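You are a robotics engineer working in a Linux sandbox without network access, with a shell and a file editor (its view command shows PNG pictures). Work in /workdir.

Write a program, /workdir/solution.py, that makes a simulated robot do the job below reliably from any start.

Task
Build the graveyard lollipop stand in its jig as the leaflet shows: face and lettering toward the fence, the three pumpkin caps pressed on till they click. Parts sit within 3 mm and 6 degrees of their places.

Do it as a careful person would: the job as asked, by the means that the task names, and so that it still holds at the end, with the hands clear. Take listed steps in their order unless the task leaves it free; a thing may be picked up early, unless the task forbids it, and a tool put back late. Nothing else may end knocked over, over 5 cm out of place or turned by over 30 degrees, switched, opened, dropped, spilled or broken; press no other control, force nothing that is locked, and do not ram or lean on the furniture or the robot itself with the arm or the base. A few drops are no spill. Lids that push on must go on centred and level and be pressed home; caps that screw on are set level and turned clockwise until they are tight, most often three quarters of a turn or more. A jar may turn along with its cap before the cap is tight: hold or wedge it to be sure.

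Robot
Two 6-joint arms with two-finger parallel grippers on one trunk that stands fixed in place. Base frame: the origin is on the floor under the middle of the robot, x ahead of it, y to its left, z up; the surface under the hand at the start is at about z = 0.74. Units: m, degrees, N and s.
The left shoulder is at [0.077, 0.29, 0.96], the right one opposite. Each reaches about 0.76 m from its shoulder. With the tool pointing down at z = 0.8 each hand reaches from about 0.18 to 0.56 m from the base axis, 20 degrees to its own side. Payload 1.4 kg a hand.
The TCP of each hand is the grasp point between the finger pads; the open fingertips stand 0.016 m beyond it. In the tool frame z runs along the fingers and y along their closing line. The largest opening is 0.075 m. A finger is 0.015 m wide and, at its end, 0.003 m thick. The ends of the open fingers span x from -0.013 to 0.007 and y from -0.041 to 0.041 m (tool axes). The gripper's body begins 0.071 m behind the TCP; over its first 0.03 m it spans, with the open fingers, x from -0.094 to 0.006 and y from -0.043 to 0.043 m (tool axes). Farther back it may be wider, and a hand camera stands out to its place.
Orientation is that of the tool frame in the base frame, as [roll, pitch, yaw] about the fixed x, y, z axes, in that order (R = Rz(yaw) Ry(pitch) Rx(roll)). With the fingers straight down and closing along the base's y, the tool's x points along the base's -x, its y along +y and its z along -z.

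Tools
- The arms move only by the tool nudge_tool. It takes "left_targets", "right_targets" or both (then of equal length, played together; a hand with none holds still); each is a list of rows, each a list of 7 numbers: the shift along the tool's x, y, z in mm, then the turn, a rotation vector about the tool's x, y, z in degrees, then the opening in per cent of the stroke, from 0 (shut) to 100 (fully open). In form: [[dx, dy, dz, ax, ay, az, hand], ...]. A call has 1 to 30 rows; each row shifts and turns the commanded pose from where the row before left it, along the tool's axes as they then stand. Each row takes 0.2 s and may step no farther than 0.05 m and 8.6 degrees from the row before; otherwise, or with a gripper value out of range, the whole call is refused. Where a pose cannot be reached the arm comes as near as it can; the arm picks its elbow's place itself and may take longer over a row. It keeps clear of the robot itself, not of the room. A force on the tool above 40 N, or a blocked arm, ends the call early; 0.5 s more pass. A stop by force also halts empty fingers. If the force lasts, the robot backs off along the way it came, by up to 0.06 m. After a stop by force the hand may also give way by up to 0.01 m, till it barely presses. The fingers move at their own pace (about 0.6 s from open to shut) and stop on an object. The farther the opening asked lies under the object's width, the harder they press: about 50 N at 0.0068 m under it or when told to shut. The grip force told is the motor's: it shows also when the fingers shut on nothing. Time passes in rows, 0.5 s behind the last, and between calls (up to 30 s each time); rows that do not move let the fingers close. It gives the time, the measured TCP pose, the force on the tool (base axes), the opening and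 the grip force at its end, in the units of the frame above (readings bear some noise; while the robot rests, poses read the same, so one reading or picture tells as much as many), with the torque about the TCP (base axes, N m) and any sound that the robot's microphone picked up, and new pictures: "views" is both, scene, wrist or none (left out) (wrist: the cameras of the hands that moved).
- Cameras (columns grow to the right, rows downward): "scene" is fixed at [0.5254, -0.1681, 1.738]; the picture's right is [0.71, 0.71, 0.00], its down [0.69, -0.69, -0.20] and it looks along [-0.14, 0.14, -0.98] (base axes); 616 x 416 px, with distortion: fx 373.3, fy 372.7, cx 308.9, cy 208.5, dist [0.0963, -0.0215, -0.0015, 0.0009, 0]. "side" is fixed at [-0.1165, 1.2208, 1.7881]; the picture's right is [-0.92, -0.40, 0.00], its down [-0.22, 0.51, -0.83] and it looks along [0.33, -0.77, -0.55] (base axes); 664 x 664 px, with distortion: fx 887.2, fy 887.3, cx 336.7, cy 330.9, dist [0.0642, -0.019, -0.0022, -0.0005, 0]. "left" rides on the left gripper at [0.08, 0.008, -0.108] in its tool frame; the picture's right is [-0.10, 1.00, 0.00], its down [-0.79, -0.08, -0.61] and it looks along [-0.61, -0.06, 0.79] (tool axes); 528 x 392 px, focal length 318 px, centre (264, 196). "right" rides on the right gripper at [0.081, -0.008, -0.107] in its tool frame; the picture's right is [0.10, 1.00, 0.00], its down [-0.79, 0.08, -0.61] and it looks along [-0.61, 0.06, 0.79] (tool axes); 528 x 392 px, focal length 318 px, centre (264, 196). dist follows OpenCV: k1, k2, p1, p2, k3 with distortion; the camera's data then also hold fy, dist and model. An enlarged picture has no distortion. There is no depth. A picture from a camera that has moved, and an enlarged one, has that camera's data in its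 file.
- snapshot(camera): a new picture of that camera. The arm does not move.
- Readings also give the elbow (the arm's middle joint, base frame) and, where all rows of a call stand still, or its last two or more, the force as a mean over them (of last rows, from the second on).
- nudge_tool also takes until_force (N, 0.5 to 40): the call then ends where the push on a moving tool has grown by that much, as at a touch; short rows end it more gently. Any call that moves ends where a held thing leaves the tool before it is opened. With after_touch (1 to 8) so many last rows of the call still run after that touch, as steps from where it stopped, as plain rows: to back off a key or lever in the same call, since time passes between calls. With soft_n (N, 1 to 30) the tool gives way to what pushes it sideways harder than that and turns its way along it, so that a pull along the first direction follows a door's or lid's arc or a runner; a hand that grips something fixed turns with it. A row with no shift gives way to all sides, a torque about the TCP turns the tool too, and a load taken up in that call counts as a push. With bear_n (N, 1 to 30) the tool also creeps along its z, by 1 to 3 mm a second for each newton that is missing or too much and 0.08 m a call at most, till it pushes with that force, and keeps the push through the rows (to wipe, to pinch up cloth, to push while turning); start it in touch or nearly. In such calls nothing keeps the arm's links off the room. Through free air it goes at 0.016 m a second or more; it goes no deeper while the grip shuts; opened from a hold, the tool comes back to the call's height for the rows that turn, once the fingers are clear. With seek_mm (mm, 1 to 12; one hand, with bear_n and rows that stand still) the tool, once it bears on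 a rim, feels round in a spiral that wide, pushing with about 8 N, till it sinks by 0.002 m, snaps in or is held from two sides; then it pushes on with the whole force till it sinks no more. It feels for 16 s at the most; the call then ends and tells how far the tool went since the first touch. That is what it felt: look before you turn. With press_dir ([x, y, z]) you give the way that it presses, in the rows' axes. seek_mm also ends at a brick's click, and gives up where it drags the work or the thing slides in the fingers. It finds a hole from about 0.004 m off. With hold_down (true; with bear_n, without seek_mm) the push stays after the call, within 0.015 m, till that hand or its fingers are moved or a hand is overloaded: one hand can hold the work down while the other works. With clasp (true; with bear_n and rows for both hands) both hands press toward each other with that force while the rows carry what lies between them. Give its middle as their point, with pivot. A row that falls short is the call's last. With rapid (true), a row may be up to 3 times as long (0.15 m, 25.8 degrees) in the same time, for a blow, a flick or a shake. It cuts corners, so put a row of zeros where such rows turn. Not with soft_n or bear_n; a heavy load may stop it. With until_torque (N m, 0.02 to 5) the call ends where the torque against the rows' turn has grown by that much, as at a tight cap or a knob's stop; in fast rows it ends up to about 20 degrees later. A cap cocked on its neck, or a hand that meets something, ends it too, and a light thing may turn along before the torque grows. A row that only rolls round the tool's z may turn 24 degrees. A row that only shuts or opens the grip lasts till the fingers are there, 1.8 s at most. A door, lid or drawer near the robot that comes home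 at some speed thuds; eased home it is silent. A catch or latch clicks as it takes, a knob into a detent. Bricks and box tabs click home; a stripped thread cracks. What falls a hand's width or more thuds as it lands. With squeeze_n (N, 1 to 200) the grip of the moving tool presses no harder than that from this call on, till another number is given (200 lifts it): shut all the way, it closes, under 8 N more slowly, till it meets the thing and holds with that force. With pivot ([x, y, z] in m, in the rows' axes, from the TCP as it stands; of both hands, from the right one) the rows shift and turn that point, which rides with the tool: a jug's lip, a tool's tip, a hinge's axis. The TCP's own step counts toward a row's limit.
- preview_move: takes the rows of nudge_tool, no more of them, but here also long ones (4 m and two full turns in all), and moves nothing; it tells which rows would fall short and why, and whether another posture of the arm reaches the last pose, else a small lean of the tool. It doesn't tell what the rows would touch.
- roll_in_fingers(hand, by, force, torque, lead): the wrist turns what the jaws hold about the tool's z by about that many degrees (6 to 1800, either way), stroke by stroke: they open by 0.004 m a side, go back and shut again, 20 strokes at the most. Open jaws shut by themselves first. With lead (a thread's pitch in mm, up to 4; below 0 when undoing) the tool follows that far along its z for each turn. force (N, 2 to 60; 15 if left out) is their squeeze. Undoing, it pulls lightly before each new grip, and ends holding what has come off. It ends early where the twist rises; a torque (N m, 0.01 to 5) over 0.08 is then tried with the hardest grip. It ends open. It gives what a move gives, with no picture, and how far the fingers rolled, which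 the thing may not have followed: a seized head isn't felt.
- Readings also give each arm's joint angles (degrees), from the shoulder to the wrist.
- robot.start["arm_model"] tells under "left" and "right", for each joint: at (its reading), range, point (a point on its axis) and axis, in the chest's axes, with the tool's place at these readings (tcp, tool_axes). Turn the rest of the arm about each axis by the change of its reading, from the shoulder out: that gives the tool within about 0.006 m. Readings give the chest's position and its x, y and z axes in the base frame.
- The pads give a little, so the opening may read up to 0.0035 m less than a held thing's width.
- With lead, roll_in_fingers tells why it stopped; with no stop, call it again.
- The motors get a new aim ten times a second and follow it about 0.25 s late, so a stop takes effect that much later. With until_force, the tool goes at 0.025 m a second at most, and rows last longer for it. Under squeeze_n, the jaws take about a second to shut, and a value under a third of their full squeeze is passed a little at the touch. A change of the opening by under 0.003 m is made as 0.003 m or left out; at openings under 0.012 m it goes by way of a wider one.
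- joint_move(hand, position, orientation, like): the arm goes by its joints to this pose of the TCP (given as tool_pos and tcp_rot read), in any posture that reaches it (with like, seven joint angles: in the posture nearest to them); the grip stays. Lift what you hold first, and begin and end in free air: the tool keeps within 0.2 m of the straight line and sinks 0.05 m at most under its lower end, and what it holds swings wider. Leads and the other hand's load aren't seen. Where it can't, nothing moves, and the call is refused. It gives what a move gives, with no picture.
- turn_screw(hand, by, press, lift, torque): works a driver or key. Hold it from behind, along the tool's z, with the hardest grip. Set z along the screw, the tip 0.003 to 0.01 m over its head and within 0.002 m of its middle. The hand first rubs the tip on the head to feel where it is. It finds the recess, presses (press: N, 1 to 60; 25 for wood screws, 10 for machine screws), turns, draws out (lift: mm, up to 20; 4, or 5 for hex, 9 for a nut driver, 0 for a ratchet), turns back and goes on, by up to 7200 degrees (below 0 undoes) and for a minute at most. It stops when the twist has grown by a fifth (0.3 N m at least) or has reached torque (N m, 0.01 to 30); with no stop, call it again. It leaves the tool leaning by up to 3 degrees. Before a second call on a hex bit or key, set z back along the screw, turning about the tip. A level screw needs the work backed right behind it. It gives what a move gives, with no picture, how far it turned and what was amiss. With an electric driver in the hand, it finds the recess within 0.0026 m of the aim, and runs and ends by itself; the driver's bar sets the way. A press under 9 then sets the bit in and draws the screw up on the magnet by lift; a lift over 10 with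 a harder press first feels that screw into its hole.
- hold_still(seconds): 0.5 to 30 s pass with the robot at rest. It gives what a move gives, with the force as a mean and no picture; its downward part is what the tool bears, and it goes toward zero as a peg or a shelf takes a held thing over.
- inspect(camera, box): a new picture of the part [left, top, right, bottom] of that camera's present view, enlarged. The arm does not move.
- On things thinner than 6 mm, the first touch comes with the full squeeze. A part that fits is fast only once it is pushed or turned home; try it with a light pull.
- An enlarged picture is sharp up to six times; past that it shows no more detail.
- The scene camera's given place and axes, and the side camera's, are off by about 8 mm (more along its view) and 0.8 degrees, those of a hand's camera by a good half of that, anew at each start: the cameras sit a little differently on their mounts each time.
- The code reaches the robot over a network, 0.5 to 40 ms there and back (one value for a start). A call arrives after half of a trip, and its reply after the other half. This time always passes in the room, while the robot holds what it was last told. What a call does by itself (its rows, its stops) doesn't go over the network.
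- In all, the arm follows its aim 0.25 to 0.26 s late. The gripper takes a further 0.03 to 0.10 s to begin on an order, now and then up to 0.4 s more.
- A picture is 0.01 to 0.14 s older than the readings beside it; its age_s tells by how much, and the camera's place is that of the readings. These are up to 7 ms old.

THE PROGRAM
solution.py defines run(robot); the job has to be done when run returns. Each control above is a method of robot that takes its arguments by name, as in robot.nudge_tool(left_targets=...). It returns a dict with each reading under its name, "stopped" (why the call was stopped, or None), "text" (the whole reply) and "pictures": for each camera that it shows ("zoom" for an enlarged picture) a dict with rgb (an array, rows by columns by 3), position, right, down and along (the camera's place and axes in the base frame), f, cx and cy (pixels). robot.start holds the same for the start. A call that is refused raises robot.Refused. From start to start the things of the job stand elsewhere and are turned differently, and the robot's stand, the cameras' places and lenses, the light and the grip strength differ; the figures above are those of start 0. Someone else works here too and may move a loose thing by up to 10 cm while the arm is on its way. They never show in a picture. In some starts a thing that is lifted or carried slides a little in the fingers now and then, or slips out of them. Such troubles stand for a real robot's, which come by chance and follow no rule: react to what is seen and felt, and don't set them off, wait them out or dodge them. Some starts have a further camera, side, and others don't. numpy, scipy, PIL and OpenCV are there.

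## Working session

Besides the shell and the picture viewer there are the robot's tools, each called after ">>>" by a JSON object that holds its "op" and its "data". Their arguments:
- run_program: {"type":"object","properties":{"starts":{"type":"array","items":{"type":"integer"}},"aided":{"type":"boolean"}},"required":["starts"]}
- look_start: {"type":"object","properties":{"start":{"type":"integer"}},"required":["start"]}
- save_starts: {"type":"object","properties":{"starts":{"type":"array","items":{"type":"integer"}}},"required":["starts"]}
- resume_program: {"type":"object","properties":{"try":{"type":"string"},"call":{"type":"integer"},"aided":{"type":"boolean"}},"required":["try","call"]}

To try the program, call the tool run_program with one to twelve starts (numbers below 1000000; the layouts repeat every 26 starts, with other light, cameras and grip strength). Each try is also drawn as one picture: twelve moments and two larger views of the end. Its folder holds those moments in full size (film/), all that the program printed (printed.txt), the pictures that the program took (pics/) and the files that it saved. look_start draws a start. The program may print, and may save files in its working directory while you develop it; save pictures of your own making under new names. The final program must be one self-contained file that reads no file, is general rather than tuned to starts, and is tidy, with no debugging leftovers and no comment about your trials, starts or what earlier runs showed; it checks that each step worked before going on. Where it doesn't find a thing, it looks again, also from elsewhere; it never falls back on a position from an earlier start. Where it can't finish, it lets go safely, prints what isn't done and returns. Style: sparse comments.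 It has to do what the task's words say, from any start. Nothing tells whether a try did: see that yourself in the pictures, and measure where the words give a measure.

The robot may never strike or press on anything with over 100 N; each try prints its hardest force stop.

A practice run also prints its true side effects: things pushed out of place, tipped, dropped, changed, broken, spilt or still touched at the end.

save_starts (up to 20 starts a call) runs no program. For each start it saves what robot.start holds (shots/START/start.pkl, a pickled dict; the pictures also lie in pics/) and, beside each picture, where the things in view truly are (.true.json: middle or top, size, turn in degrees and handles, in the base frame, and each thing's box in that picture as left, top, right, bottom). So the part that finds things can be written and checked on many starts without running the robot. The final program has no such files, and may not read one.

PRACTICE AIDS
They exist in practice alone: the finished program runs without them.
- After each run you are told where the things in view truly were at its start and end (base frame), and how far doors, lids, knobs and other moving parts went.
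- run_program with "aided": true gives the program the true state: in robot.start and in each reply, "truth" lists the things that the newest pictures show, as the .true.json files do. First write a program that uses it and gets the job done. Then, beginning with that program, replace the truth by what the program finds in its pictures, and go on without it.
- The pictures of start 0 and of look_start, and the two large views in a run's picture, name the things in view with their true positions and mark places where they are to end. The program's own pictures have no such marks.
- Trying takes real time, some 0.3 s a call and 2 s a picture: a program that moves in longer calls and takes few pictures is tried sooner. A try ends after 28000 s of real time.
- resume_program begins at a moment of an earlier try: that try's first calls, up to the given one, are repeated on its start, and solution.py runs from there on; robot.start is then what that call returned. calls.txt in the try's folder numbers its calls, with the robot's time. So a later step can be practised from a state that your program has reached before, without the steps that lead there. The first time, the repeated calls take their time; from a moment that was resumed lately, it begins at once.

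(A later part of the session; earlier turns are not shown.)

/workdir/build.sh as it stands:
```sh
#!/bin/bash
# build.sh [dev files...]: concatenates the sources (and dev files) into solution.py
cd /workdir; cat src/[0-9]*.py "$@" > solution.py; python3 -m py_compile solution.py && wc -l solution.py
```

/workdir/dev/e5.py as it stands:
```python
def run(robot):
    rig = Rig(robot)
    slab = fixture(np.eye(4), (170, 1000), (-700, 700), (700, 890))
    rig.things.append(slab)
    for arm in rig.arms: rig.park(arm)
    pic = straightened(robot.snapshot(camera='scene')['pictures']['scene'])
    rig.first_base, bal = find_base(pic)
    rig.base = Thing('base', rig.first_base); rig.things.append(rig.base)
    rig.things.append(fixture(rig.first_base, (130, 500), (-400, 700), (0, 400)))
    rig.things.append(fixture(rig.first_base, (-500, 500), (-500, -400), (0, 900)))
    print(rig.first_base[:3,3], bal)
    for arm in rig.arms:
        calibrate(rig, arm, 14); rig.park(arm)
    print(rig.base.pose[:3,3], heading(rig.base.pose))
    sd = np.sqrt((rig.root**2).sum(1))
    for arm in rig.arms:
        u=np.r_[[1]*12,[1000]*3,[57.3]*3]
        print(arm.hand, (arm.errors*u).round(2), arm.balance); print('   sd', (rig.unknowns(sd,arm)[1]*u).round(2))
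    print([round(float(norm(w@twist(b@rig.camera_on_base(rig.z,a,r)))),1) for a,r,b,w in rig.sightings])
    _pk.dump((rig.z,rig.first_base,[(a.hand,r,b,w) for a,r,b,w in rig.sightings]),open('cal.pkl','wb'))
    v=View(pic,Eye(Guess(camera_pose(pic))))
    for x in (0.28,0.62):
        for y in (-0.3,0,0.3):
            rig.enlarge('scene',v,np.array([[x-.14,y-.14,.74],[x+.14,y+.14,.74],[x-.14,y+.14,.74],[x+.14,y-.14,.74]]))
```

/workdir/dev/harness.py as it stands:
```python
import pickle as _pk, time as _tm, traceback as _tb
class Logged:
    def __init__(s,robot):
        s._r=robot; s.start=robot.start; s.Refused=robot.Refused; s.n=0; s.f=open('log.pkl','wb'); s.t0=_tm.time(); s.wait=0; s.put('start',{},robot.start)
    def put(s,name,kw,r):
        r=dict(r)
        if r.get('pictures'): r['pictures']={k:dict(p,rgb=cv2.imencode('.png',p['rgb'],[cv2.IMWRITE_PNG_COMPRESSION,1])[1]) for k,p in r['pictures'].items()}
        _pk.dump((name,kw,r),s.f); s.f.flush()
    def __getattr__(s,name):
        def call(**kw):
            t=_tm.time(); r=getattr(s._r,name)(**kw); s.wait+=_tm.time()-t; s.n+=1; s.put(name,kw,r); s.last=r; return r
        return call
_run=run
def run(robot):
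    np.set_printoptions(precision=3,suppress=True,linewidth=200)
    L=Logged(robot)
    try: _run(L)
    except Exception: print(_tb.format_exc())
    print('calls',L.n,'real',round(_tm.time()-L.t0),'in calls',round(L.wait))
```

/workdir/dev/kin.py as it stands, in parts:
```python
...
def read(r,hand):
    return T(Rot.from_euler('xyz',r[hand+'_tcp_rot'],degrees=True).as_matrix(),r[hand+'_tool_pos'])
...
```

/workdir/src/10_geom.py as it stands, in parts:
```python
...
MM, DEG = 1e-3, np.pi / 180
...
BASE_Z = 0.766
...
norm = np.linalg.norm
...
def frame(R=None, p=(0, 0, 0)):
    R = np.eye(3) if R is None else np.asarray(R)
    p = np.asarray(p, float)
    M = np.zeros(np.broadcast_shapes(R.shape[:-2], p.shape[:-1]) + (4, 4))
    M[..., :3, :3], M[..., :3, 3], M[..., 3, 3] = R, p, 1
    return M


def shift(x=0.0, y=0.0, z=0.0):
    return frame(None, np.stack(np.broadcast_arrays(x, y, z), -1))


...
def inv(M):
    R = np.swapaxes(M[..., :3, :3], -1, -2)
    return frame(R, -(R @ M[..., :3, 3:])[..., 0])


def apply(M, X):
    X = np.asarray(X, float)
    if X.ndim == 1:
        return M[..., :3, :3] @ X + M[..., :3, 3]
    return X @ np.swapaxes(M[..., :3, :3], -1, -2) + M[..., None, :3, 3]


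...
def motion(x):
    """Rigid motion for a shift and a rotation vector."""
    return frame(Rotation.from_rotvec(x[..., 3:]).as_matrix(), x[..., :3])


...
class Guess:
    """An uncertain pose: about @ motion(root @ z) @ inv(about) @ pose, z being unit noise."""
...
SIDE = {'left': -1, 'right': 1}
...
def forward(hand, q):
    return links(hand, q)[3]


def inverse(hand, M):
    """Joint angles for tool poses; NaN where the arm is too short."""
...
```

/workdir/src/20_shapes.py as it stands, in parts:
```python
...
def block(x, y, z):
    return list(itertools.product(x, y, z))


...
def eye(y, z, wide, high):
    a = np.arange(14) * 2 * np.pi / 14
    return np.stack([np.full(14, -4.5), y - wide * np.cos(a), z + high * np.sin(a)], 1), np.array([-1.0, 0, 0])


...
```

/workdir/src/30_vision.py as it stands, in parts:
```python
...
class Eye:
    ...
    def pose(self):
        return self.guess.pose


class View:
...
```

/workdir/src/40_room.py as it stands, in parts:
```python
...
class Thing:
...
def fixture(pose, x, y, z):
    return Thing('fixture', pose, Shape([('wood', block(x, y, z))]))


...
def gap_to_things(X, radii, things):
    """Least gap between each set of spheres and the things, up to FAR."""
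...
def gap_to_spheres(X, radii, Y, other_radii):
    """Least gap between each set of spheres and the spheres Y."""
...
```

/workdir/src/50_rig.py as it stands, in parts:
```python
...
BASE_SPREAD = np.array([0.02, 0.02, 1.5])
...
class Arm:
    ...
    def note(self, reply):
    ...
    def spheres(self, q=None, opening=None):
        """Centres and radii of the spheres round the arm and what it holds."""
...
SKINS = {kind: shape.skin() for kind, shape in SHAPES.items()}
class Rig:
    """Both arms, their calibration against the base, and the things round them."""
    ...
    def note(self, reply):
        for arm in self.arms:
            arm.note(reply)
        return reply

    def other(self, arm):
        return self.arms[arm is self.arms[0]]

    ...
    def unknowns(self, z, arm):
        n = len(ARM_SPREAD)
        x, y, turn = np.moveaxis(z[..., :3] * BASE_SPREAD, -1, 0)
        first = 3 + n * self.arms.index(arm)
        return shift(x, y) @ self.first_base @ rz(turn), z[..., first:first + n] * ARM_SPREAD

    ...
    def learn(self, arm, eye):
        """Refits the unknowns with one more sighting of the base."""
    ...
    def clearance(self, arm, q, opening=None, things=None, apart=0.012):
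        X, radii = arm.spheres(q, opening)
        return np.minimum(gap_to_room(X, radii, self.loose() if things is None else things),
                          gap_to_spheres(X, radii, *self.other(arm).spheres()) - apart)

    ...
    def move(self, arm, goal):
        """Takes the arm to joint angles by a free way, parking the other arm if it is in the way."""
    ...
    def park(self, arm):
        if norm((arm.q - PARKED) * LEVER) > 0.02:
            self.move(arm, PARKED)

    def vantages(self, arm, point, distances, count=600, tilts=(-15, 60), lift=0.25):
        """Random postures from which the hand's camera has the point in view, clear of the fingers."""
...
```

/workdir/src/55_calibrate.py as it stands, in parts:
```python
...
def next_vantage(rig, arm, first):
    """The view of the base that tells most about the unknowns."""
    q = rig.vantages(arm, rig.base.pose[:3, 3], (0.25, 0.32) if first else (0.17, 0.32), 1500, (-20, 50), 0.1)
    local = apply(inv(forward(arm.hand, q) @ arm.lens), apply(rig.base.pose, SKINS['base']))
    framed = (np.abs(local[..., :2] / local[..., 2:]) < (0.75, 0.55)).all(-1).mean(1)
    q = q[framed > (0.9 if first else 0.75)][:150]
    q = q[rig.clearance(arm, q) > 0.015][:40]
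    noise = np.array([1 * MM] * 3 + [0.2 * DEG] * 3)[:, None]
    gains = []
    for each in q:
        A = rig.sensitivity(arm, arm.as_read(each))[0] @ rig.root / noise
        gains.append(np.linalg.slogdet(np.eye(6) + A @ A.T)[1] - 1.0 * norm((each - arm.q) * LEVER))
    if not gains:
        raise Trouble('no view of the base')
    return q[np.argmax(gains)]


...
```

>>> {"op": "run_program", "data": {"starts": [0,4,10]}}

```text
start 0: the program ran to its end; ended at 6 s after 3 calls; force stops 0; side effects: none; picture: runs/010_start0/film.png
truly, at the start (base frame, m): pegged tree half middle [0.513, -0.289, 0.816], turned -101.0 degrees; forked tree half middle [0.579, -0.302, 0.817], turned -101.0 degrees; round gravestone middle [0.368, -0.301, 0.782], turned -101.0 degrees; cross gravestone middle [0.436, -0.315, 0.788], turned -101.0 degrees; pointed gravestone middle [0.383, -0.223, 0.786], turned -101.0 degrees; plywood ghost middle [0.452, -0.236, 0.796], turned -101.0 degrees; fence post middle [0.65, 0.058, 0.768], turned 169.0 degrees; fence post middle [0.199, 0.049, 0.768], turned -145.0 degrees; fence post middle [0.6, 0.112, 0.768], turned 70.0 degrees; fence rail middle [0.33, -0.042, 0.756], turned -118.0 degrees; yellow ball lollipop middle [0.2, 0.219, 0.748], turned -161.0 degrees; purple ball lollipop middle [0.625, -0.036, 0.748], turned 20.0 degrees; red ball lollipop middle [0.361, 0.11, 0.748], turned -96.0 degrees; pumpkin cap middle [0.404, 0.293, 0.771], turned -95.0 degrees; pumpkin cap middle [0.468, 0.288, 0.771], turned -95.0 degrees; pumpkin cap middle [0.533, 0.282, 0.771], turned -95.0 degrees
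truly, at the end (base frame, m): pegged tree half middle [0.513, -0.289, 0.816], turned -101.0 degrees; forked tree half middle [0.579, -0.302, 0.817], turned -101.0 degrees; round gravestone middle [0.368, -0.301, 0.782], turned -101.0 degrees; cross gravestone middle [0.436, -0.315, 0.788], turned -101.0 degrees; pointed gravestone middle [0.383, -0.223, 0.786], turned -101.0 degrees; plywood ghost middle [0.452, -0.236, 0.796], turned -101.0 degrees; fence post middle [0.65, 0.058, 0.768], turned 169.0 degrees; fence post middle [0.199, 0.049, 0.768], turned -145.0 degrees; fence post middle [0.6, 0.112, 0.768], turned 70.0 degrees; fence rail middle [0.33, -0.042, 0.756], turned -118.0 degrees; yellow ball lollipop middle [0.2, 0.219, 0.748], turned -161.0 degrees; purple ball lollipop middle [0.625, -0.036, 0.748], turned 20.0 degrees; red ball lollipop middle [0.361, 0.11, 0.748], turned -96.0 degrees; pumpkin cap middle [0.404, 0.293, 0.771], turned -95.0 degrees; pumpkin cap middle [0.468, 0.288, 0.771], turned -95.0 degrees; pumpkin cap middle [0.533, 0.282, 0.771], turned -95.0 degrees
[ 0.491 -0.021  0.766] [0.747 0.89  0.754]
Traceback (most recent call last):
  File "solution.py", line 1136, in run
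    try: _run(L)
         ~~~~^^^
  File "solution.py", line 1108, in run
    calibrate(rig, arm, 14); rig.park(arm)
    ~~~~~~~~~^^^^^^^^^^^^^^
  File "solution.py", line 1080, in calibrate
    rig.move(arm, next_vantage(rig, arm, seen < 2))
                  ~~~~~~~~~~~~^^^^^^^^^^^^^^^^^^^^
  File "solution.py", line 1073, in next_vantage
    raise Trouble('no view of the base')
<run_path>.Trouble: no view of the base

calls 3 real 3 in calls 3

start 4: the program ran to its end; ended at 6 s after 3 calls; force stops 0; side effects: none; picture: runs/010_start4/film.png
truly, at the start (base frame, m): pegged tree half middle [0.616, -0.364, 0.816], turned -93.0 degrees; forked tree half middle [0.684, -0.367, 0.817], turned -93.0 degrees; round gravestone middle [0.475, -0.397, 0.782], turned -93.0 degrees; cross gravestone middle [0.545, -0.4, 0.788], turned -93.0 degrees; pointed gravestone middle [0.478, -0.317, 0.786], turned -93.0 degrees; plywood ghost middle [0.548, -0.321, 0.796], turned -93.0 degrees; fence post middle [0.42, -0.113, 0.768], turned 100.0 degrees; fence post middle [0.369, -0.055, 0.768], turned -16.0 degrees; fence post middle [0.736, 0.014, 0.768], turned -140.0 degrees; fence rail middle [0.48, -0.094, 0.756], turned -88.0 degrees; yellow ball lollipop middle [0.332, 0.049, 0.748], turned 67.0 degrees; purple ball lollipop middle [0.761, 0.187, 0.748], turned 40.0 degrees; red ball lollipop middle [0.429, 0.037, 0.748], turned -146.0 degrees; pumpkin cap middle [0.479, 0.224, 0.771], turned -90.0 degrees; pumpkin cap middle [0.544, 0.224, 0.771], turned -90.0 degrees; pumpkin cap middle [0.609, 0.224, 0.771], turned -90.0 degrees
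truly, at the end (base frame, m): pegged tree half middle [0.616, -0.364, 0.816], turned -93.0 degrees; forked tree half middle [0.684, -0.367, 0.817], turned -93.0 degrees; round gravestone middle [0.475, -0.397, 0.782], turned -93.0 degrees; cross gravestone middle [0.545, -0.4, 0.788], turned -93.0 degrees; pointed gravestone middle [0.478, -0.317, 0.786], turned -93.0 degrees; plywood ghost middle [0.548, -0.321, 0.796], turned -93.0 degrees; fence post middle [0.42, -0.113, 0.768], turned 100.0 degrees; fence post middle [0.369, -0.055, 0.768], turned -16.0 degrees; fence post middle [0.736, 0.014, 0.768], turned -140.0 degrees; fence rail middle [0.48, -0.094, 0.756], turned -88.0 degrees; yellow ball lollipop middle [0.332, 0.049, 0.748], turned 67.0 degrees; purple ball lollipop middle [0.761, 0.187, 0.748], turned 40.0 degrees; red ball lollipop middle [0.429, 0.037, 0.748], turned -146.0 degrees; pumpkin cap middle [0.479, 0.224, 0.771], turned -90.0 degrees; pumpkin cap middle [0.544, 0.224, 0.771], turned -90.0 degrees; pumpkin cap middle [0.609, 0.224, 0.771], turned -90.0 degrees
[ 0.592 -0.1    0.766] [0.969 1.09  0.92 ]
Traceback (most recent call last):
  File "solution.py", line 1136, in run
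    try: _run(L)
         ~~~~^^^
  File "solution.py", line 1108, in run
    calibrate(rig, arm, 14); rig.park(arm)
    ~~~~~~~~~^^^^^^^^^^^^^^
  File "solution.py", line 1080, in calibrate
    rig.move(arm, next_vantage(rig, arm, seen < 2))
                  ~~~~~~~~~~~~^^^^^^^^^^^^^^^^^^^^
  File "solution.py", line 1073, in next_vantage
    raise Trouble('no view of the base')
<run_path>.Trouble: no view of the base

calls 3 real 4 in calls 3

start 10: the program ran to its end; ended at 4 s after 3 calls; force stops 0; side effects: none; picture: runs/010_start10/film.png
truly, at the start (base frame, m): pegged tree half middle [0.479, -0.4, 0.816], turned -96.0 degrees; forked tree half middle [0.547, -0.406, 0.817], turned -96.0 degrees; round gravestone middle [0.336, -0.425, 0.782], turned -96.0 degrees; cross gravestone middle [0.405, -0.432, 0.788], turned -96.0 degrees; pointed gravestone middle [0.344, -0.346, 0.786], turned -96.0 degrees; plywood ghost middle [0.413, -0.353, 0.796], turned -96.0 degrees; fence post middle [0.589, 0.026, 0.768], turned 167.0 degrees; fence post middle [0.43, 0.013, 0.768], turned 172.0 degrees; fence post middle [0.678, -0.065, 0.768], turned 15.0 degrees; fence rail middle [0.417, -0.166, 0.756], turned -78.0 degrees; yellow ball lollipop middle [0.313, -0.012, 0.748], turned -98.0 degrees; purple ball lollipop middle [0.365, 0.086, 0.748], turned 9.0 degrees; red ball lollipop middle [0.373, -0.227, 0.748], turned 144.0 degrees; pumpkin cap middle [0.509, 0.181, 0.771], turned -88.0 degrees; pumpkin cap middle [0.574, 0.183, 0.771], turned -88.0 degrees; pumpkin cap middle [0.639, 0.185, 0.771], turned -88.0 degrees
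truly, at the end (base frame, m): pegged tree half middle [0.479, -0.4, 0.816], turned -96.0 degrees; forked tree half middle [0.547, -0.406, 0.817], turned -96.0 degrees; round gravestone middle [0.336, -0.425, 0.782], turned -96.0 degrees; cross gravestone middle [0.405, -0.432, 0.788], turned -96.0 degrees; pointed gravestone middle [0.344, -0.346, 0.786], turned -96.0 degrees; plywood ghost middle [0.413, -0.353, 0.796], turned -96.0 degrees; fence post middle [0.589, 0.026, 0.768], turned 167.0 degrees; fence post middle [0.43, 0.013, 0.768], turned 172.0 degrees; fence post middle [0.678, -0.065, 0.768], turned 15.0 degrees; fence rail middle [0.417, -0.166, 0.756], turned -78.0 degrees; yellow ball lollipop middle [0.313, -0.012, 0.748], turned -98.0 degrees; purple ball lollipop middle [0.365, 0.086, 0.748], turned 9.0 degrees; red ball lollipop middle [0.373, -0.227, 0.748], turned 144.0 degrees; pumpkin cap middle [0.509, 0.181, 0.771], turned -88.0 degrees; pumpkin cap middle [0.574, 0.183, 0.771], turned -88.0 degrees; pumpkin cap middle [0.639, 0.185, 0.771], turned -88.0 degrees
[ 0.564 -0.137  0.766] [0.674 0.719 0.59 ]
Traceback (most recent call last):
  File "solution.py", line 1136, in run
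    try: _run(L)
         ~~~~^^^
  File "solution.py", line 1108, in run
    calibrate(rig, arm, 14); rig.park(arm)
    ~~~~~~~~~^^^^^^^^^^^^^^
  File "solution.py", line 1080, in calibrate
    rig.move(arm, next_vantage(rig, arm, seen < 2))
                  ~~~~~~~~~~~~^^^^^^^^^^^^^^^^^^^^
  File "solution.py", line 1073, in next_vantage
    raise Trouble('no view of the base')
<run_path>.Trouble: no view of the base

calls 3 real 3 in calls 2
```

```bash
cd /workdir/dev; cat >> lib.py <<'E'
class Fake:
    class Refused(Exception): pass
    def __init__(s,start=0):
        S=pickle.load(open(f'/workdir/shots/{start}/start.pkl','rb')); s.S=S; s.n=0; s.rows=0
        s.M={h:frame(Rotation.from_euler('xyz',S[h+'_tcp_rot'],degrees=True).as_matrix(),S[h+'_tool_pos']) for h in SIDE}; s.w={h:0.075 for h in SIDE}; s.block={h:0 for h in SIDE}
        s.start=s.reply()
    def reply(s):
        r=dict(stopped=None,text='',clock=s.rows*0.2+s.n*0.5,pictures={})
        for h,M in s.M.items():
            r.update({h+'_tool_pos':M[:3,3].copy(),h+'_tcp_rot':Rotation.from_matrix(M[:3,:3]).as_euler('xyz',degrees=True),h+'_joint angles':np.insert(inverse(h,M),2,0),h+'_grip_width':max(s.w[h],s.block[h]),h+'_ft_force':np.zeros(3)})
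        return r
    def nudge_tool(s,**k):
        s.n+=1
        for h in SIDE:
            rows=k.get(h+'_targets',[]); assert len(rows)<=30
            for row in rows:
                row=np.array(row); assert np.isfinite(row).all() and norm(row[:3])<=50 and norm(row[3:6])<=8.6 and 0<=row[6]<=100,row
                s.M[h]=s.M[h]@motion(row[:6]*np.repeat([MM,DEG],3)); s.w[h]=row[6]*0.00075; s.rows+=1
        return s.reply()
    def snapshot(s,camera):
        r=s.reply(); r['pictures']=s.S['pictures']; return r
E
cat > t8.py <<'E'
from lib import *
robot=Fake(0); rig=Rig(robot)
rig.things.append(fixture(np.eye(4), (170, 1000), (-700, 700), (700, 890)))
for arm in rig.arms: rig.park(arm)
rig.first_base=shift(0.49,-0.02,BASE_Z); rig.base = Thing('base', rig.first_base); rig.things.append(rig.base)
rig.things.append(fixture(rig.first_base, (130, 500), (-400, 700), (0, 400)))
rig.things.append(fixture(rig.first_base, (-500, 500), (-500, -400), (0, 900)))
arm=rig.arms[0]
q = rig.vantages(arm, rig.base.pose[:3, 3], (0.25, 0.32), 1500, (-20, 50), 0.1); print(len(q))
local = apply(inv(forward(arm.hand, q) @ arm.lens), apply(rig.base.pose, SKINS['base']))
framed = (np.abs(local[..., :2] / local[..., 2:]) < (0.75, 0.55)).all(-1).mean(1); print(framed[:20])
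print(rig.clearance(arm,q)[:20]); X,r=arm.spheres(q[:8])
for t in rig.things: print(gap_to_things(X,r,[t]))
print(gap_to_spheres(X,r,*rig.other(arm).spheres()))
E
python3 t8.py
```

```text
715
[0.925 0.963 0.856 0.806 1.    1.    1.    0.969 0.988 0.869 0.925 0.919 0.931 0.963 1.    0.944 0.875 0.9   1.    1.   ]
[-0.099 -0.087 -0.069 -0.069 -0.024 -0.075 -0.061 -0.054 -0.055 -0.07  -0.029 -0.07  -0.066 -0.026 -0.055 -0.047 -0.053  0.    -0.052 -0.039]
[0.025 0.025 0.025 0.025 0.025 0.025 0.025 0.025]
[0.025 0.025 0.025 0.025 0.025 0.025 0.025 0.025]
[-0.099 -0.087 -0.069 -0.069 -0.024 -0.075 -0.061 -0.054]
[0.025 0.025 0.025 0.025 0.025 0.025 0.025 0.025]
[0.025 0.025 0.025 0.025 0.025 0.025 0.025 0.025]
[0.025 0.025 0.025 0.025 0.025 0.025 0.025 0.025]
[0.248 0.252 0.203 0.263 0.217 0.298 0.368 0.299]
```

```bash
cd /workdir; python3 - <<'E'
s=open('dev/e5.py').read()
s=s.replace("    print(rig.first_base[:3,3], bal)\n","    rig.things.remove(slab); rig.things.append(fixture(rig.first_base, (-330, 500), (-500, 700), (-30, 45))); rig.things.append(fixture(rig.first_base, (-250, 150), (-500, -140), (-30, 130)))\n")
open('dev/e5.py','w').write(s)
s=open('src/55_calibrate.py').read()
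s=s.replace("(0.25, 0.32) if first else (0.17, 0.32), 1500","(0.3, 0.38) if first else (0.2, 0.34), 3000").replace("[:150]","[:300]")
open('src/55_calibrate.py','w').write(s)
E
./build.sh dev/e5.py dev/harness.py; cd dev; cat > t8.py <<'E'
from lib import *
robot=Fake(4); rig=Rig(robot)
for arm in rig.arms: rig.park(arm)
rig.first_base=shift(0.6,-0.085,BASE_Z); rig.base = Thing('base', rig.first_base); rig.things.append(rig.base)
rig.things.append(fixture(rig.first_base, (130, 500), (-400, 700), (0, 400)))
rig.things.append(fixture(rig.first_base, (-500, 500), (-500, -400), (0, 900)))
rig.things.append(fixture(rig.first_base, (-330, 500), (-500, 700), (-30, 45))); rig.things.append(fixture(rig.first_base, (-250, 150), (-500, -140), (-30, 130)))
for arm in rig.arms:
  for k in range(14):
    t=time.time(); q=next_vantage(rig,arm,k<2); t1=time.time(); rig.move(arm,q); t2=time.time()
    e=rig.eye(arm); e.guess=Guess(e.pose,1,0.2); rig.learn(arm,e)
    print(q.round(),arm.pose[:3,3],round(t1-t,2),round(t2-t1,2),round(time.time()-t2,2))
  rig.park(arm)
sd = np.sqrt((rig.root**2).sum(1)); print(sd[:3]*BASE_SPREAD,rig.unknowns(sd,arm)[1]*np.r_[[1]*12,[1000]*3,[57.3]*3],robot.n,robot.rows)
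E
python3 t8.py
```

```text
1138 solution.py
[ 28.  38.  80.  29.  84. -73.] [0.558 0.066 0.894] 0.08 0.02 0.0
[ 49.  35.  93.  12. 107. 113.] [ 0.443 -0.127  0.897] 0.08 0.02 0.01
[19. 54. 58. 49. 55. 15.] [0.506 0.035 0.871] 0.08 0.02 0.01
[ 50.  65.  31.  66. 112.  76.] [ 0.451 -0.125  0.87 ] 0.08 0.02 0.01
[ 21.  62.  40.  54.  67. -89.] [0.614 0.057 0.869] 0.08 0.02 0.01
[ 54.  49.  71.  39. 131. -12.] [ 0.445 -0.028  0.87 ] 0.08 0.04 0.02
[ 34.  35.  95.   9.  94. -75.] [0.543 0.042 0.88 ] 0.08 0.02 0.02
[ 36.  31. 102.   5.  82.  89.] [ 0.453 -0.065  0.893] 0.08 0.02 0.02
[ 46.  60.  39.  55. 105. 112.] [ 0.493 -0.143  0.893] 0.08 0.02 0.02
[ 53.  65.  32.  67. 118.  73.] [ 0.428 -0.128  0.865] 0.08 0.02 0.02
[ 54.  59.  46.  62. 129.   7.] [ 0.435 -0.049  0.876] 0.08 0.02 0.03
[ 45.  65.  32.  63. 115. -52.] [ 0.529 -0.019  0.9  ] 0.08 0.02 0.03
[ 17.  67.  31.  59.  60. -93.] [0.625 0.075 0.862] 0.08 0.02 0.03
[ 19.  56.  51.  49.  65. -83.] [0.605 0.08  0.868] 0.08 0.02 0.03
[ 15.  42.  58.  65.  88. -59.] [ 0.541 -0.206  0.93 ] 0.08 0.03 0.03
[ 37.  48.  49.  68. 104. 112.] [0.499 0.027 0.935] 0.09 0.02 0.04
[ 27.  17. 114.  18. 102.  -7.] [ 0.438 -0.151  0.871] 0.09 0.03 0.04
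[ 21.  24. 108.  14.  82.  72.] [ 0.472 -0.076  0.881] 0.09 0.02 0.04
[  16.   53.   57.   53.   79. -105.] [ 0.609 -0.156  0.863] 0.08 0.04 0.04
[ 45.  65.  34.  77. 124. 102.] [0.478 0.041 0.858] 0.09 0.02 0.05
[ 36.  61.  43.  69. 122.  -2.] [ 0.503 -0.084  0.867] 0.09 0.02 0.05
[ 29.  14. 125.  -2. 111. -72.] [ 0.48  -0.182  0.901] 0.09 0.03 0.05
[ 27.  25. 114.   1.  94. 108.] [ 0.495 -0.044  0.879] 0.09 0.04 0.05
[ 25.  25. 116.  -2. 102. -84.] [ 0.528 -0.167  0.876] 0.08 0.11 0.05
[ 21.  21. 119.   1.  82.  73.] [ 0.463 -0.078  0.871] 0.09 0.16 0.06
[ 31.  18. 122.   5. 104.  18.] [ 0.426 -0.117  0.844] 0.09 0.02 0.06
[  14.   60.   37.   68.   80. -110.] [ 0.62  -0.167  0.885] 0.08 0.03 0.06
[ 12.  58.  40.  70.  77. -69.] [ 0.578 -0.194  0.881] 0.08 0.01 0.06
[0.001 0.001 0.111] [0.099 0.346 0.563 0.145 0.071 0.444 0.    0.019 0.103 0.149 0.    0.    0.989 0.603 0.692 0.06  0.27  0.344] 36 608
```

>>> {"op": "run_program", "data": {"starts": [0,4,10]}}

```text
start 0: the program ran to its end; ended at 11 s after 5 calls; force stops 0; side effects: none; picture: runs/011_start0/film.png
truly, at the start (base frame, m): pegged tree half middle [0.513, -0.289, 0.816], turned -101.0 degrees; forked tree half middle [0.579, -0.302, 0.817], turned -101.0 degrees; round gravestone middle [0.368, -0.301, 0.782], turned -101.0 degrees; cross gravestone middle [0.436, -0.315, 0.788], turned -101.0 degrees; pointed gravestone middle [0.383, -0.223, 0.786], turned -101.0 degrees; plywood ghost middle [0.452, -0.236, 0.796], turned -101.0 degrees; fence post middle [0.65, 0.058, 0.768], turned 169.0 degrees; fence post middle [0.199, 0.049, 0.768], turned -145.0 degrees; fence post middle [0.6, 0.112, 0.768], turned 70.0 degrees; fence rail middle [0.33, -0.042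, 0.756], turned -118.0 degrees; yellow ball lollipop middle [0.2, 0.219, 0.748], turned -161.0 degrees; purple ball lollipop middle [0.625, -0.036, 0.748], turned 20.0 degrees; red ball lollipop middle [0.361, 0.11, 0.748], turned -96.0 degrees; pumpkin cap middle [0.404, 0.293, 0.771], turned -95.0 degrees; pumpkin cap middle [0.468, 0.288, 0.771], turned -95.0 degrees; pumpkin cap middle [0.533, 0.282, 0.771], turned -95.0 degrees
truly, at the end (base frame, m): pegged tree half middle [0.513, -0.289, 0.816], turned -101.0 degrees; forked tree half middle [0.579, -0.302, 0.817], turned -101.0 degrees; round gravestone middle [0.368, -0.301, 0.782], turned -101.0 degrees; cross gravestone middle [0.436, -0.315, 0.788], turned -101.0 degrees; pointed gravestone middle [0.383, -0.223, 0.786], turned -101.0 degrees; plywood ghost middle [0.452, -0.236, 0.796], turned -101.0 degrees; fence post middle [0.65, 0.058, 0.768], turned 169.0 degrees; fence post middle [0.199, 0.049, 0.768], turned -145.0 degrees; fence post middle [0.6, 0.112, 0.768], turned 70.0 degrees; fence rail middle [0.33, -0.042, 0.756], turned -118.0 degrees; yellow ball lollipop middle [0.2, 0.219, 0.748], turned -161.0 degrees; purple ball lollipop middle [0.625, -0.036, 0.748], turned 20.0 degrees; red ball lollipop middle [0.361, 0.11, 0.748], turned -96.0 degrees; pumpkin cap middle [0.404, 0.293, 0.771], turned -95.0 degrees; pumpkin cap middle [0.468, 0.288, 0.771], turned -95.0 degrees; pumpkin cap middle [0.533, 0.282, 0.771], turned -95.0 degrees
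Traceback (most recent call last):
  File "solution.py", line 1136, in run
    try: _run(L)
         ~~~~^^^
  File "solution.py", line 1108, in run
    calibrate(rig, arm, 14); rig.park(arm)
    ~~~~~~~~~^^^^^^^^^^^^^^
  File "solution.py", line 1081, in calibrate
    view = rig.look(arm)
  File "solution.py", line 888, in look
    picture = self.note(self.robot.snapshot(camera=arm.hand))['pictures'][arm.hand]
              ~~~~~~~~~^^^^^^^^^^^^^^^^^^^^^^^^^^^^^^^^^^^^^^
  File "solution.py", line 828, in note
    arm.note(reply)
    ~~~~~~~~^^^^^^^
  File "solution.py", line 760, in note
    self.reading = frame(Rotation.from_euler('xyz', value('tcp_rot'), degrees=True).as_matrix(), value('tool_pos'))
                                                    ~~~~~^^^^^^^^^^^
  File "solution.py", line 758, in value
    return np.array(reply[f'{self.hand}_{name}'], float)
                    ~~~~~^^^^^^^^^^^^^^^^^^^^^^^
KeyError: 'left_tcp_rot'

calls 5 real 6 in calls 5

start 4: the program ran to its end; ended at 11 s after 5 calls; force stops 0; side effects: none; picture: runs/011_start4/film.png
truly, at the start (base frame, m): pegged tree half middle [0.616, -0.364, 0.816], turned -93.0 degrees; forked tree half middle [0.684, -0.367, 0.817], turned -93.0 degrees; round gravestone middle [0.475, -0.397, 0.782], turned -93.0 degrees; cross gravestone middle [0.545, -0.4, 0.788], turned -93.0 degrees; pointed gravestone middle [0.478, -0.317, 0.786], turned -93.0 degrees; plywood ghost middle [0.548, -0.321, 0.796], turned -93.0 degrees; fence post middle [0.42, -0.113, 0.768], turned 100.0 degrees; fence post middle [0.369, -0.055, 0.768], turned -16.0 degrees; fence post middle [0.736, 0.014, 0.768], turned -140.0 degrees; fence rail middle [0.48, -0.094, 0.756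], turned -88.0 degrees; yellow ball lollipop middle [0.332, 0.049, 0.748], turned 67.0 degrees; purple ball lollipop middle [0.761, 0.187, 0.748], turned 40.0 degrees; red ball lollipop middle [0.429, 0.037, 0.748], turned -146.0 degrees; pumpkin cap middle [0.479, 0.224, 0.771], turned -90.0 degrees; pumpkin cap middle [0.544, 0.224, 0.771], turned -90.0 degrees; pumpkin cap middle [0.609, 0.224, 0.771], turned -90.0 degrees
truly, at the end (base frame, m): pegged tree half middle [0.616, -0.364, 0.816], turned -93.0 degrees; forked tree half middle [0.684, -0.367, 0.817], turned -93.0 degrees; round gravestone middle [0.475, -0.397, 0.782], turned -93.0 degrees; cross gravestone middle [0.545, -0.4, 0.788], turned -93.0 degrees; pointed gravestone middle [0.478, -0.317, 0.786], turned -93.0 degrees; plywood ghost middle [0.548, -0.321, 0.796], turned -93.0 degrees; fence post middle [0.42, -0.113, 0.768], turned 100.0 degrees; fence post middle [0.369, -0.055, 0.768], turned -16.0 degrees; fence post middle [0.736, 0.014, 0.768], turned -140.0 degrees; fence rail middle [0.48, -0.094, 0.756], turned -88.0 degrees; yellow ball lollipop middle [0.332, 0.049, 0.748], turned 67.0 degrees; purple ball lollipop middle [0.761, 0.187, 0.748], turned 40.0 degrees; red ball lollipop middle [0.429, 0.037, 0.748], turned -146.0 degrees; pumpkin cap middle [0.479, 0.224, 0.771], turned -90.0 degrees; pumpkin cap middle [0.544, 0.224, 0.771], turned -90.0 degrees; pumpkin cap middle [0.609, 0.224, 0.771], turned -90.0 degrees
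Traceback (most recent call last):
  File "solution.py", line 1136, in run
    try: _run(L)
         ~~~~^^^
  File "solution.py", line 1108, in run
    calibrate(rig, arm, 14); rig.park(arm)
    ~~~~~~~~~^^^^^^^^^^^^^^
  File "solution.py", line 1081, in calibrate
    view = rig.look(arm)
  File "solution.py", line 888, in look
    picture = self.note(self.robot.snapshot(camera=arm.hand))['pictures'][arm.hand]
              ~~~~~~~~~^^^^^^^^^^^^^^^^^^^^^^^^^^^^^^^^^^^^^^
  File "solution.py", line 828, in note
    arm.note(reply)
    ~~~~~~~~^^^^^^^
  File "solution.py", line 760, in note
    self.reading = frame(Rotation.from_euler('xyz', value('tcp_rot'), degrees=True).as_matrix(), value('tool_pos'))
                                                    ~~~~~^^^^^^^^^^^
  File "solution.py", line 758, in value
    return np.array(reply[f'{self.hand}_{name}'], float)
                    ~~~~~^^^^^^^^^^^^^^^^^^^^^^^
KeyError: 'left_tcp_rot'

calls 5 real 6 in calls 5

start 10: the program ran to its end; ended at 9 s after 5 calls; force stops 0; side effects: none; picture: runs/011_start10/film.png
truly, at the start (base frame, m): pegged tree half middle [0.479, -0.4, 0.816], turned -96.0 degrees; forked tree half middle [0.547, -0.406, 0.817], turned -96.0 degrees; round gravestone middle [0.336, -0.425, 0.782], turned -96.0 degrees; cross gravestone middle [0.405, -0.432, 0.788], turned -96.0 degrees; pointed gravestone middle [0.344, -0.346, 0.786], turned -96.0 degrees; plywood ghost middle [0.413, -0.353, 0.796], turned -96.0 degrees; fence post middle [0.589, 0.026, 0.768], turned 167.0 degrees; fence post middle [0.43, 0.013, 0.768], turned 172.0 degrees; fence post middle [0.678, -0.065, 0.768], turned 15.0 degrees; fence rail middle [0.417, -0.166, 0.756],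 turned -78.0 degrees; yellow ball lollipop middle [0.313, -0.012, 0.748], turned -98.0 degrees; purple ball lollipop middle [0.365, 0.086, 0.748], turned 9.0 degrees; red ball lollipop middle [0.373, -0.227, 0.748], turned 144.0 degrees; pumpkin cap middle [0.509, 0.181, 0.771], turned -88.0 degrees; pumpkin cap middle [0.574, 0.183, 0.771], turned -88.0 degrees; pumpkin cap middle [0.639, 0.185, 0.771], turned -88.0 degrees
truly, at the end (base frame, m): pegged tree half middle [0.479, -0.4, 0.816], turned -96.0 degrees; forked tree half middle [0.547, -0.406, 0.817], turned -96.0 degrees; round gravestone middle [0.336, -0.425, 0.782], turned -96.0 degrees; cross gravestone middle [0.405, -0.432, 0.788], turned -96.0 degrees; pointed gravestone middle [0.344, -0.346, 0.786], turned -96.0 degrees; plywood ghost middle [0.413, -0.353, 0.796], turned -96.0 degrees; fence post middle [0.589, 0.026, 0.768], turned 167.0 degrees; fence post middle [0.43, 0.013, 0.768], turned 172.0 degrees; fence post middle [0.678, -0.065, 0.768], turned 15.0 degrees; fence rail middle [0.417, -0.166, 0.756], turned -78.0 degrees; yellow ball lollipop middle [0.313, -0.012, 0.748], turned -98.0 degrees; purple ball lollipop middle [0.365, 0.086, 0.748], turned 9.0 degrees; red ball lollipop middle [0.373, -0.227, 0.748], turned 144.0 degrees; pumpkin cap middle [0.509, 0.181, 0.771], turned -88.0 degrees; pumpkin cap middle [0.574, 0.183, 0.771], turned -88.0 degrees; pumpkin cap middle [0.639, 0.185, 0.771], turned -88.0 degrees
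Traceback (most recent call last):
  File "solution.py", line 1136, in run
    try: _run(L)
         ~~~~^^^
  File "solution.py", line 1108, in run
    calibrate(rig, arm, 14); rig.park(arm)
    ~~~~~~~~~^^^^^^^^^^^^^^
  File "solution.py", line 1081, in calibrate
    view = rig.look(arm)
  File "solution.py", line 888, in look
    picture = self.note(self.robot.snapshot(camera=arm.hand))['pictures'][arm.hand]
              ~~~~~~~~~^^^^^^^^^^^^^^^^^^^^^^^^^^^^^^^^^^^^^^
  File "solution.py", line 828, in note
    arm.note(reply)
    ~~~~~~~~^^^^^^^
  File "solution.py", line 760, in note
    self.reading = frame(Rotation.from_euler('xyz', value('tcp_rot'), degrees=True).as_matrix(), value('tool_pos'))
                                                    ~~~~~^^^^^^^^^^^
  File "solution.py", line 758, in value
    return np.array(reply[f'{self.hand}_{name}'], float)
                    ~~~~~^^^^^^^^^^^^^^^^^^^^^^^
KeyError: 'left_tcp_rot'

calls 5 real 5 in calls 5
```

```bash
cd /workdir; wc -l src/*; python3 - <<'E'
s=open('src/50_rig.py').read()
s=s.replace("""        picture = self.note(self.robot.snapshot(camera=arm.hand))['pictures'][arm.hand]
        return View(picture, self.eye(arm))""","""        self.note(self.robot.hold_still(seconds=0.5))
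        return View(self.robot.snapshot(camera=arm.hand)['pictures'][arm.hand], self.eye(arm))""")
open('src/50_rig.py','w').write(s)
E
./build.sh dev/e5.py dev/harness.py
```

```text
  205 src/10_geom.py
  151 src/20_shapes.py
  286 src/30_vision.py
   86 src/40_room.py
  298 src/50_rig.py
   69 src/55_calibrate.py
 1095 total
1138 solution.py
```

>>> {"op": "run_program", "data": {"starts": [0]}}

```text
start 0: the program ran to its end; ended at 170 s after 96 calls; force stops 0; side effects: none; picture: runs/012_start0/film.png
truly, at the start (base frame, m): pegged tree half middle [0.513, -0.289, 0.816], turned -101.0 degrees; forked tree half middle [0.579, -0.302, 0.817], turned -101.0 degrees; round gravestone middle [0.368, -0.301, 0.782], turned -101.0 degrees; cross gravestone middle [0.436, -0.315, 0.788], turned -101.0 degrees; pointed gravestone middle [0.383, -0.223, 0.786], turned -101.0 degrees; plywood ghost middle [0.452, -0.236, 0.796], turned -101.0 degrees; fence post middle [0.65, 0.058, 0.768], turned 169.0 degrees; fence post middle [0.199, 0.049, 0.768], turned -145.0 degrees; fence post middle [0.6, 0.112, 0.768], turned 70.0 degrees; fence rail middle [0.33, -0.042, 0.756], turned -118.0 degrees; yellow ball lollipop middle [0.2, 0.219, 0.748], turned -161.0 degrees; purple ball lollipop middle [0.625, -0.036, 0.748], turned 20.0 degrees; red ball lollipop middle [0.361, 0.11, 0.748], turned -96.0 degrees; pumpkin cap middle [0.404, 0.293, 0.771], turned -95.0 degrees; pumpkin cap middle [0.468, 0.288, 0.771], turned -95.0 degrees; pumpkin cap middle [0.533, 0.282, 0.771], turned -95.0 degrees
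truly, at the end (base frame, m): pegged tree half middle [0.513, -0.289, 0.816], turned -101.0 degrees; forked tree half middle [0.579, -0.302, 0.817], turned -101.0 degrees; round gravestone middle [0.368, -0.301, 0.782], turned -101.0 degrees; cross gravestone middle [0.436, -0.315, 0.788], turned -101.0 degrees; pointed gravestone middle [0.383, -0.223, 0.786], turned -101.0 degrees; plywood ghost middle [0.452, -0.236, 0.796], turned -101.0 degrees; fence post middle [0.65, 0.058, 0.768], turned 169.0 degrees; fence post middle [0.199, 0.049, 0.768], turned -145.0 degrees; fence post middle [0.6, 0.112, 0.768], turned 70.0 degrees; fence rail middle [0.33, -0.042, 0.756], turned -118.0 degrees; yellow ball lollipop middle [0.2, 0.219, 0.748], turned -161.0 degrees; purple ball lollipop middle [0.625, -0.036, 0.748], turned 20.0 degrees; red ball lollipop middle [0.361, 0.11, 0.748], turned -96.0 degrees; pumpkin cap middle [0.404, 0.293, 0.771], turned -95.0 degrees; pumpkin cap middle [0.468, 0.288, 0.771], turned -95.0 degrees; pumpkin cap middle [0.533, 0.282, 0.771], turned -95.0 degrees
[ 0.501 -0.027  0.766] 0.6195261216222319
left [-0.3   0.33  0.21  0.98  1.52 -3.43  0.    0.   -0.    0.11  0.    0.   -3.23 -4.57  1.21  0.09 -0.01  0.2 ] [0.873 1.054 1.045]
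   sd [0.08 0.27 0.52 0.11 0.05 0.44 0.   0.02 0.1  0.14 0.   0.   0.99 0.49 0.48 0.05 0.27 0.34]
right [ 0.29 -0.26  1.27 -1.05 -0.43  3.36  0.    0.   -0.08  0.11  0.    0.    0.26  5.07 -3.26 -0.23 -0.    0.08] [0.765 0.907 0.836]
   sd [0.08 0.24 0.49 0.1  0.06 0.45 0.   0.02 0.09 0.14 0.   0.   0.96 0.48 0.56 0.06 0.27 0.34]
[2.0, 2.4, 1.8, 2.0, 1.8, 3.0, 2.8, 1.9, 3.1, 2.1, 2.0, 2.2, 2.1, 2.6, 2.9, 2.0, 1.6, 1.7, 2.9, 2.1, 3.1, 2.4, 1.4, 3.2, 2.1, 2.2, 1.9, 2.2]
calls 96 real 91 in calls 82
```

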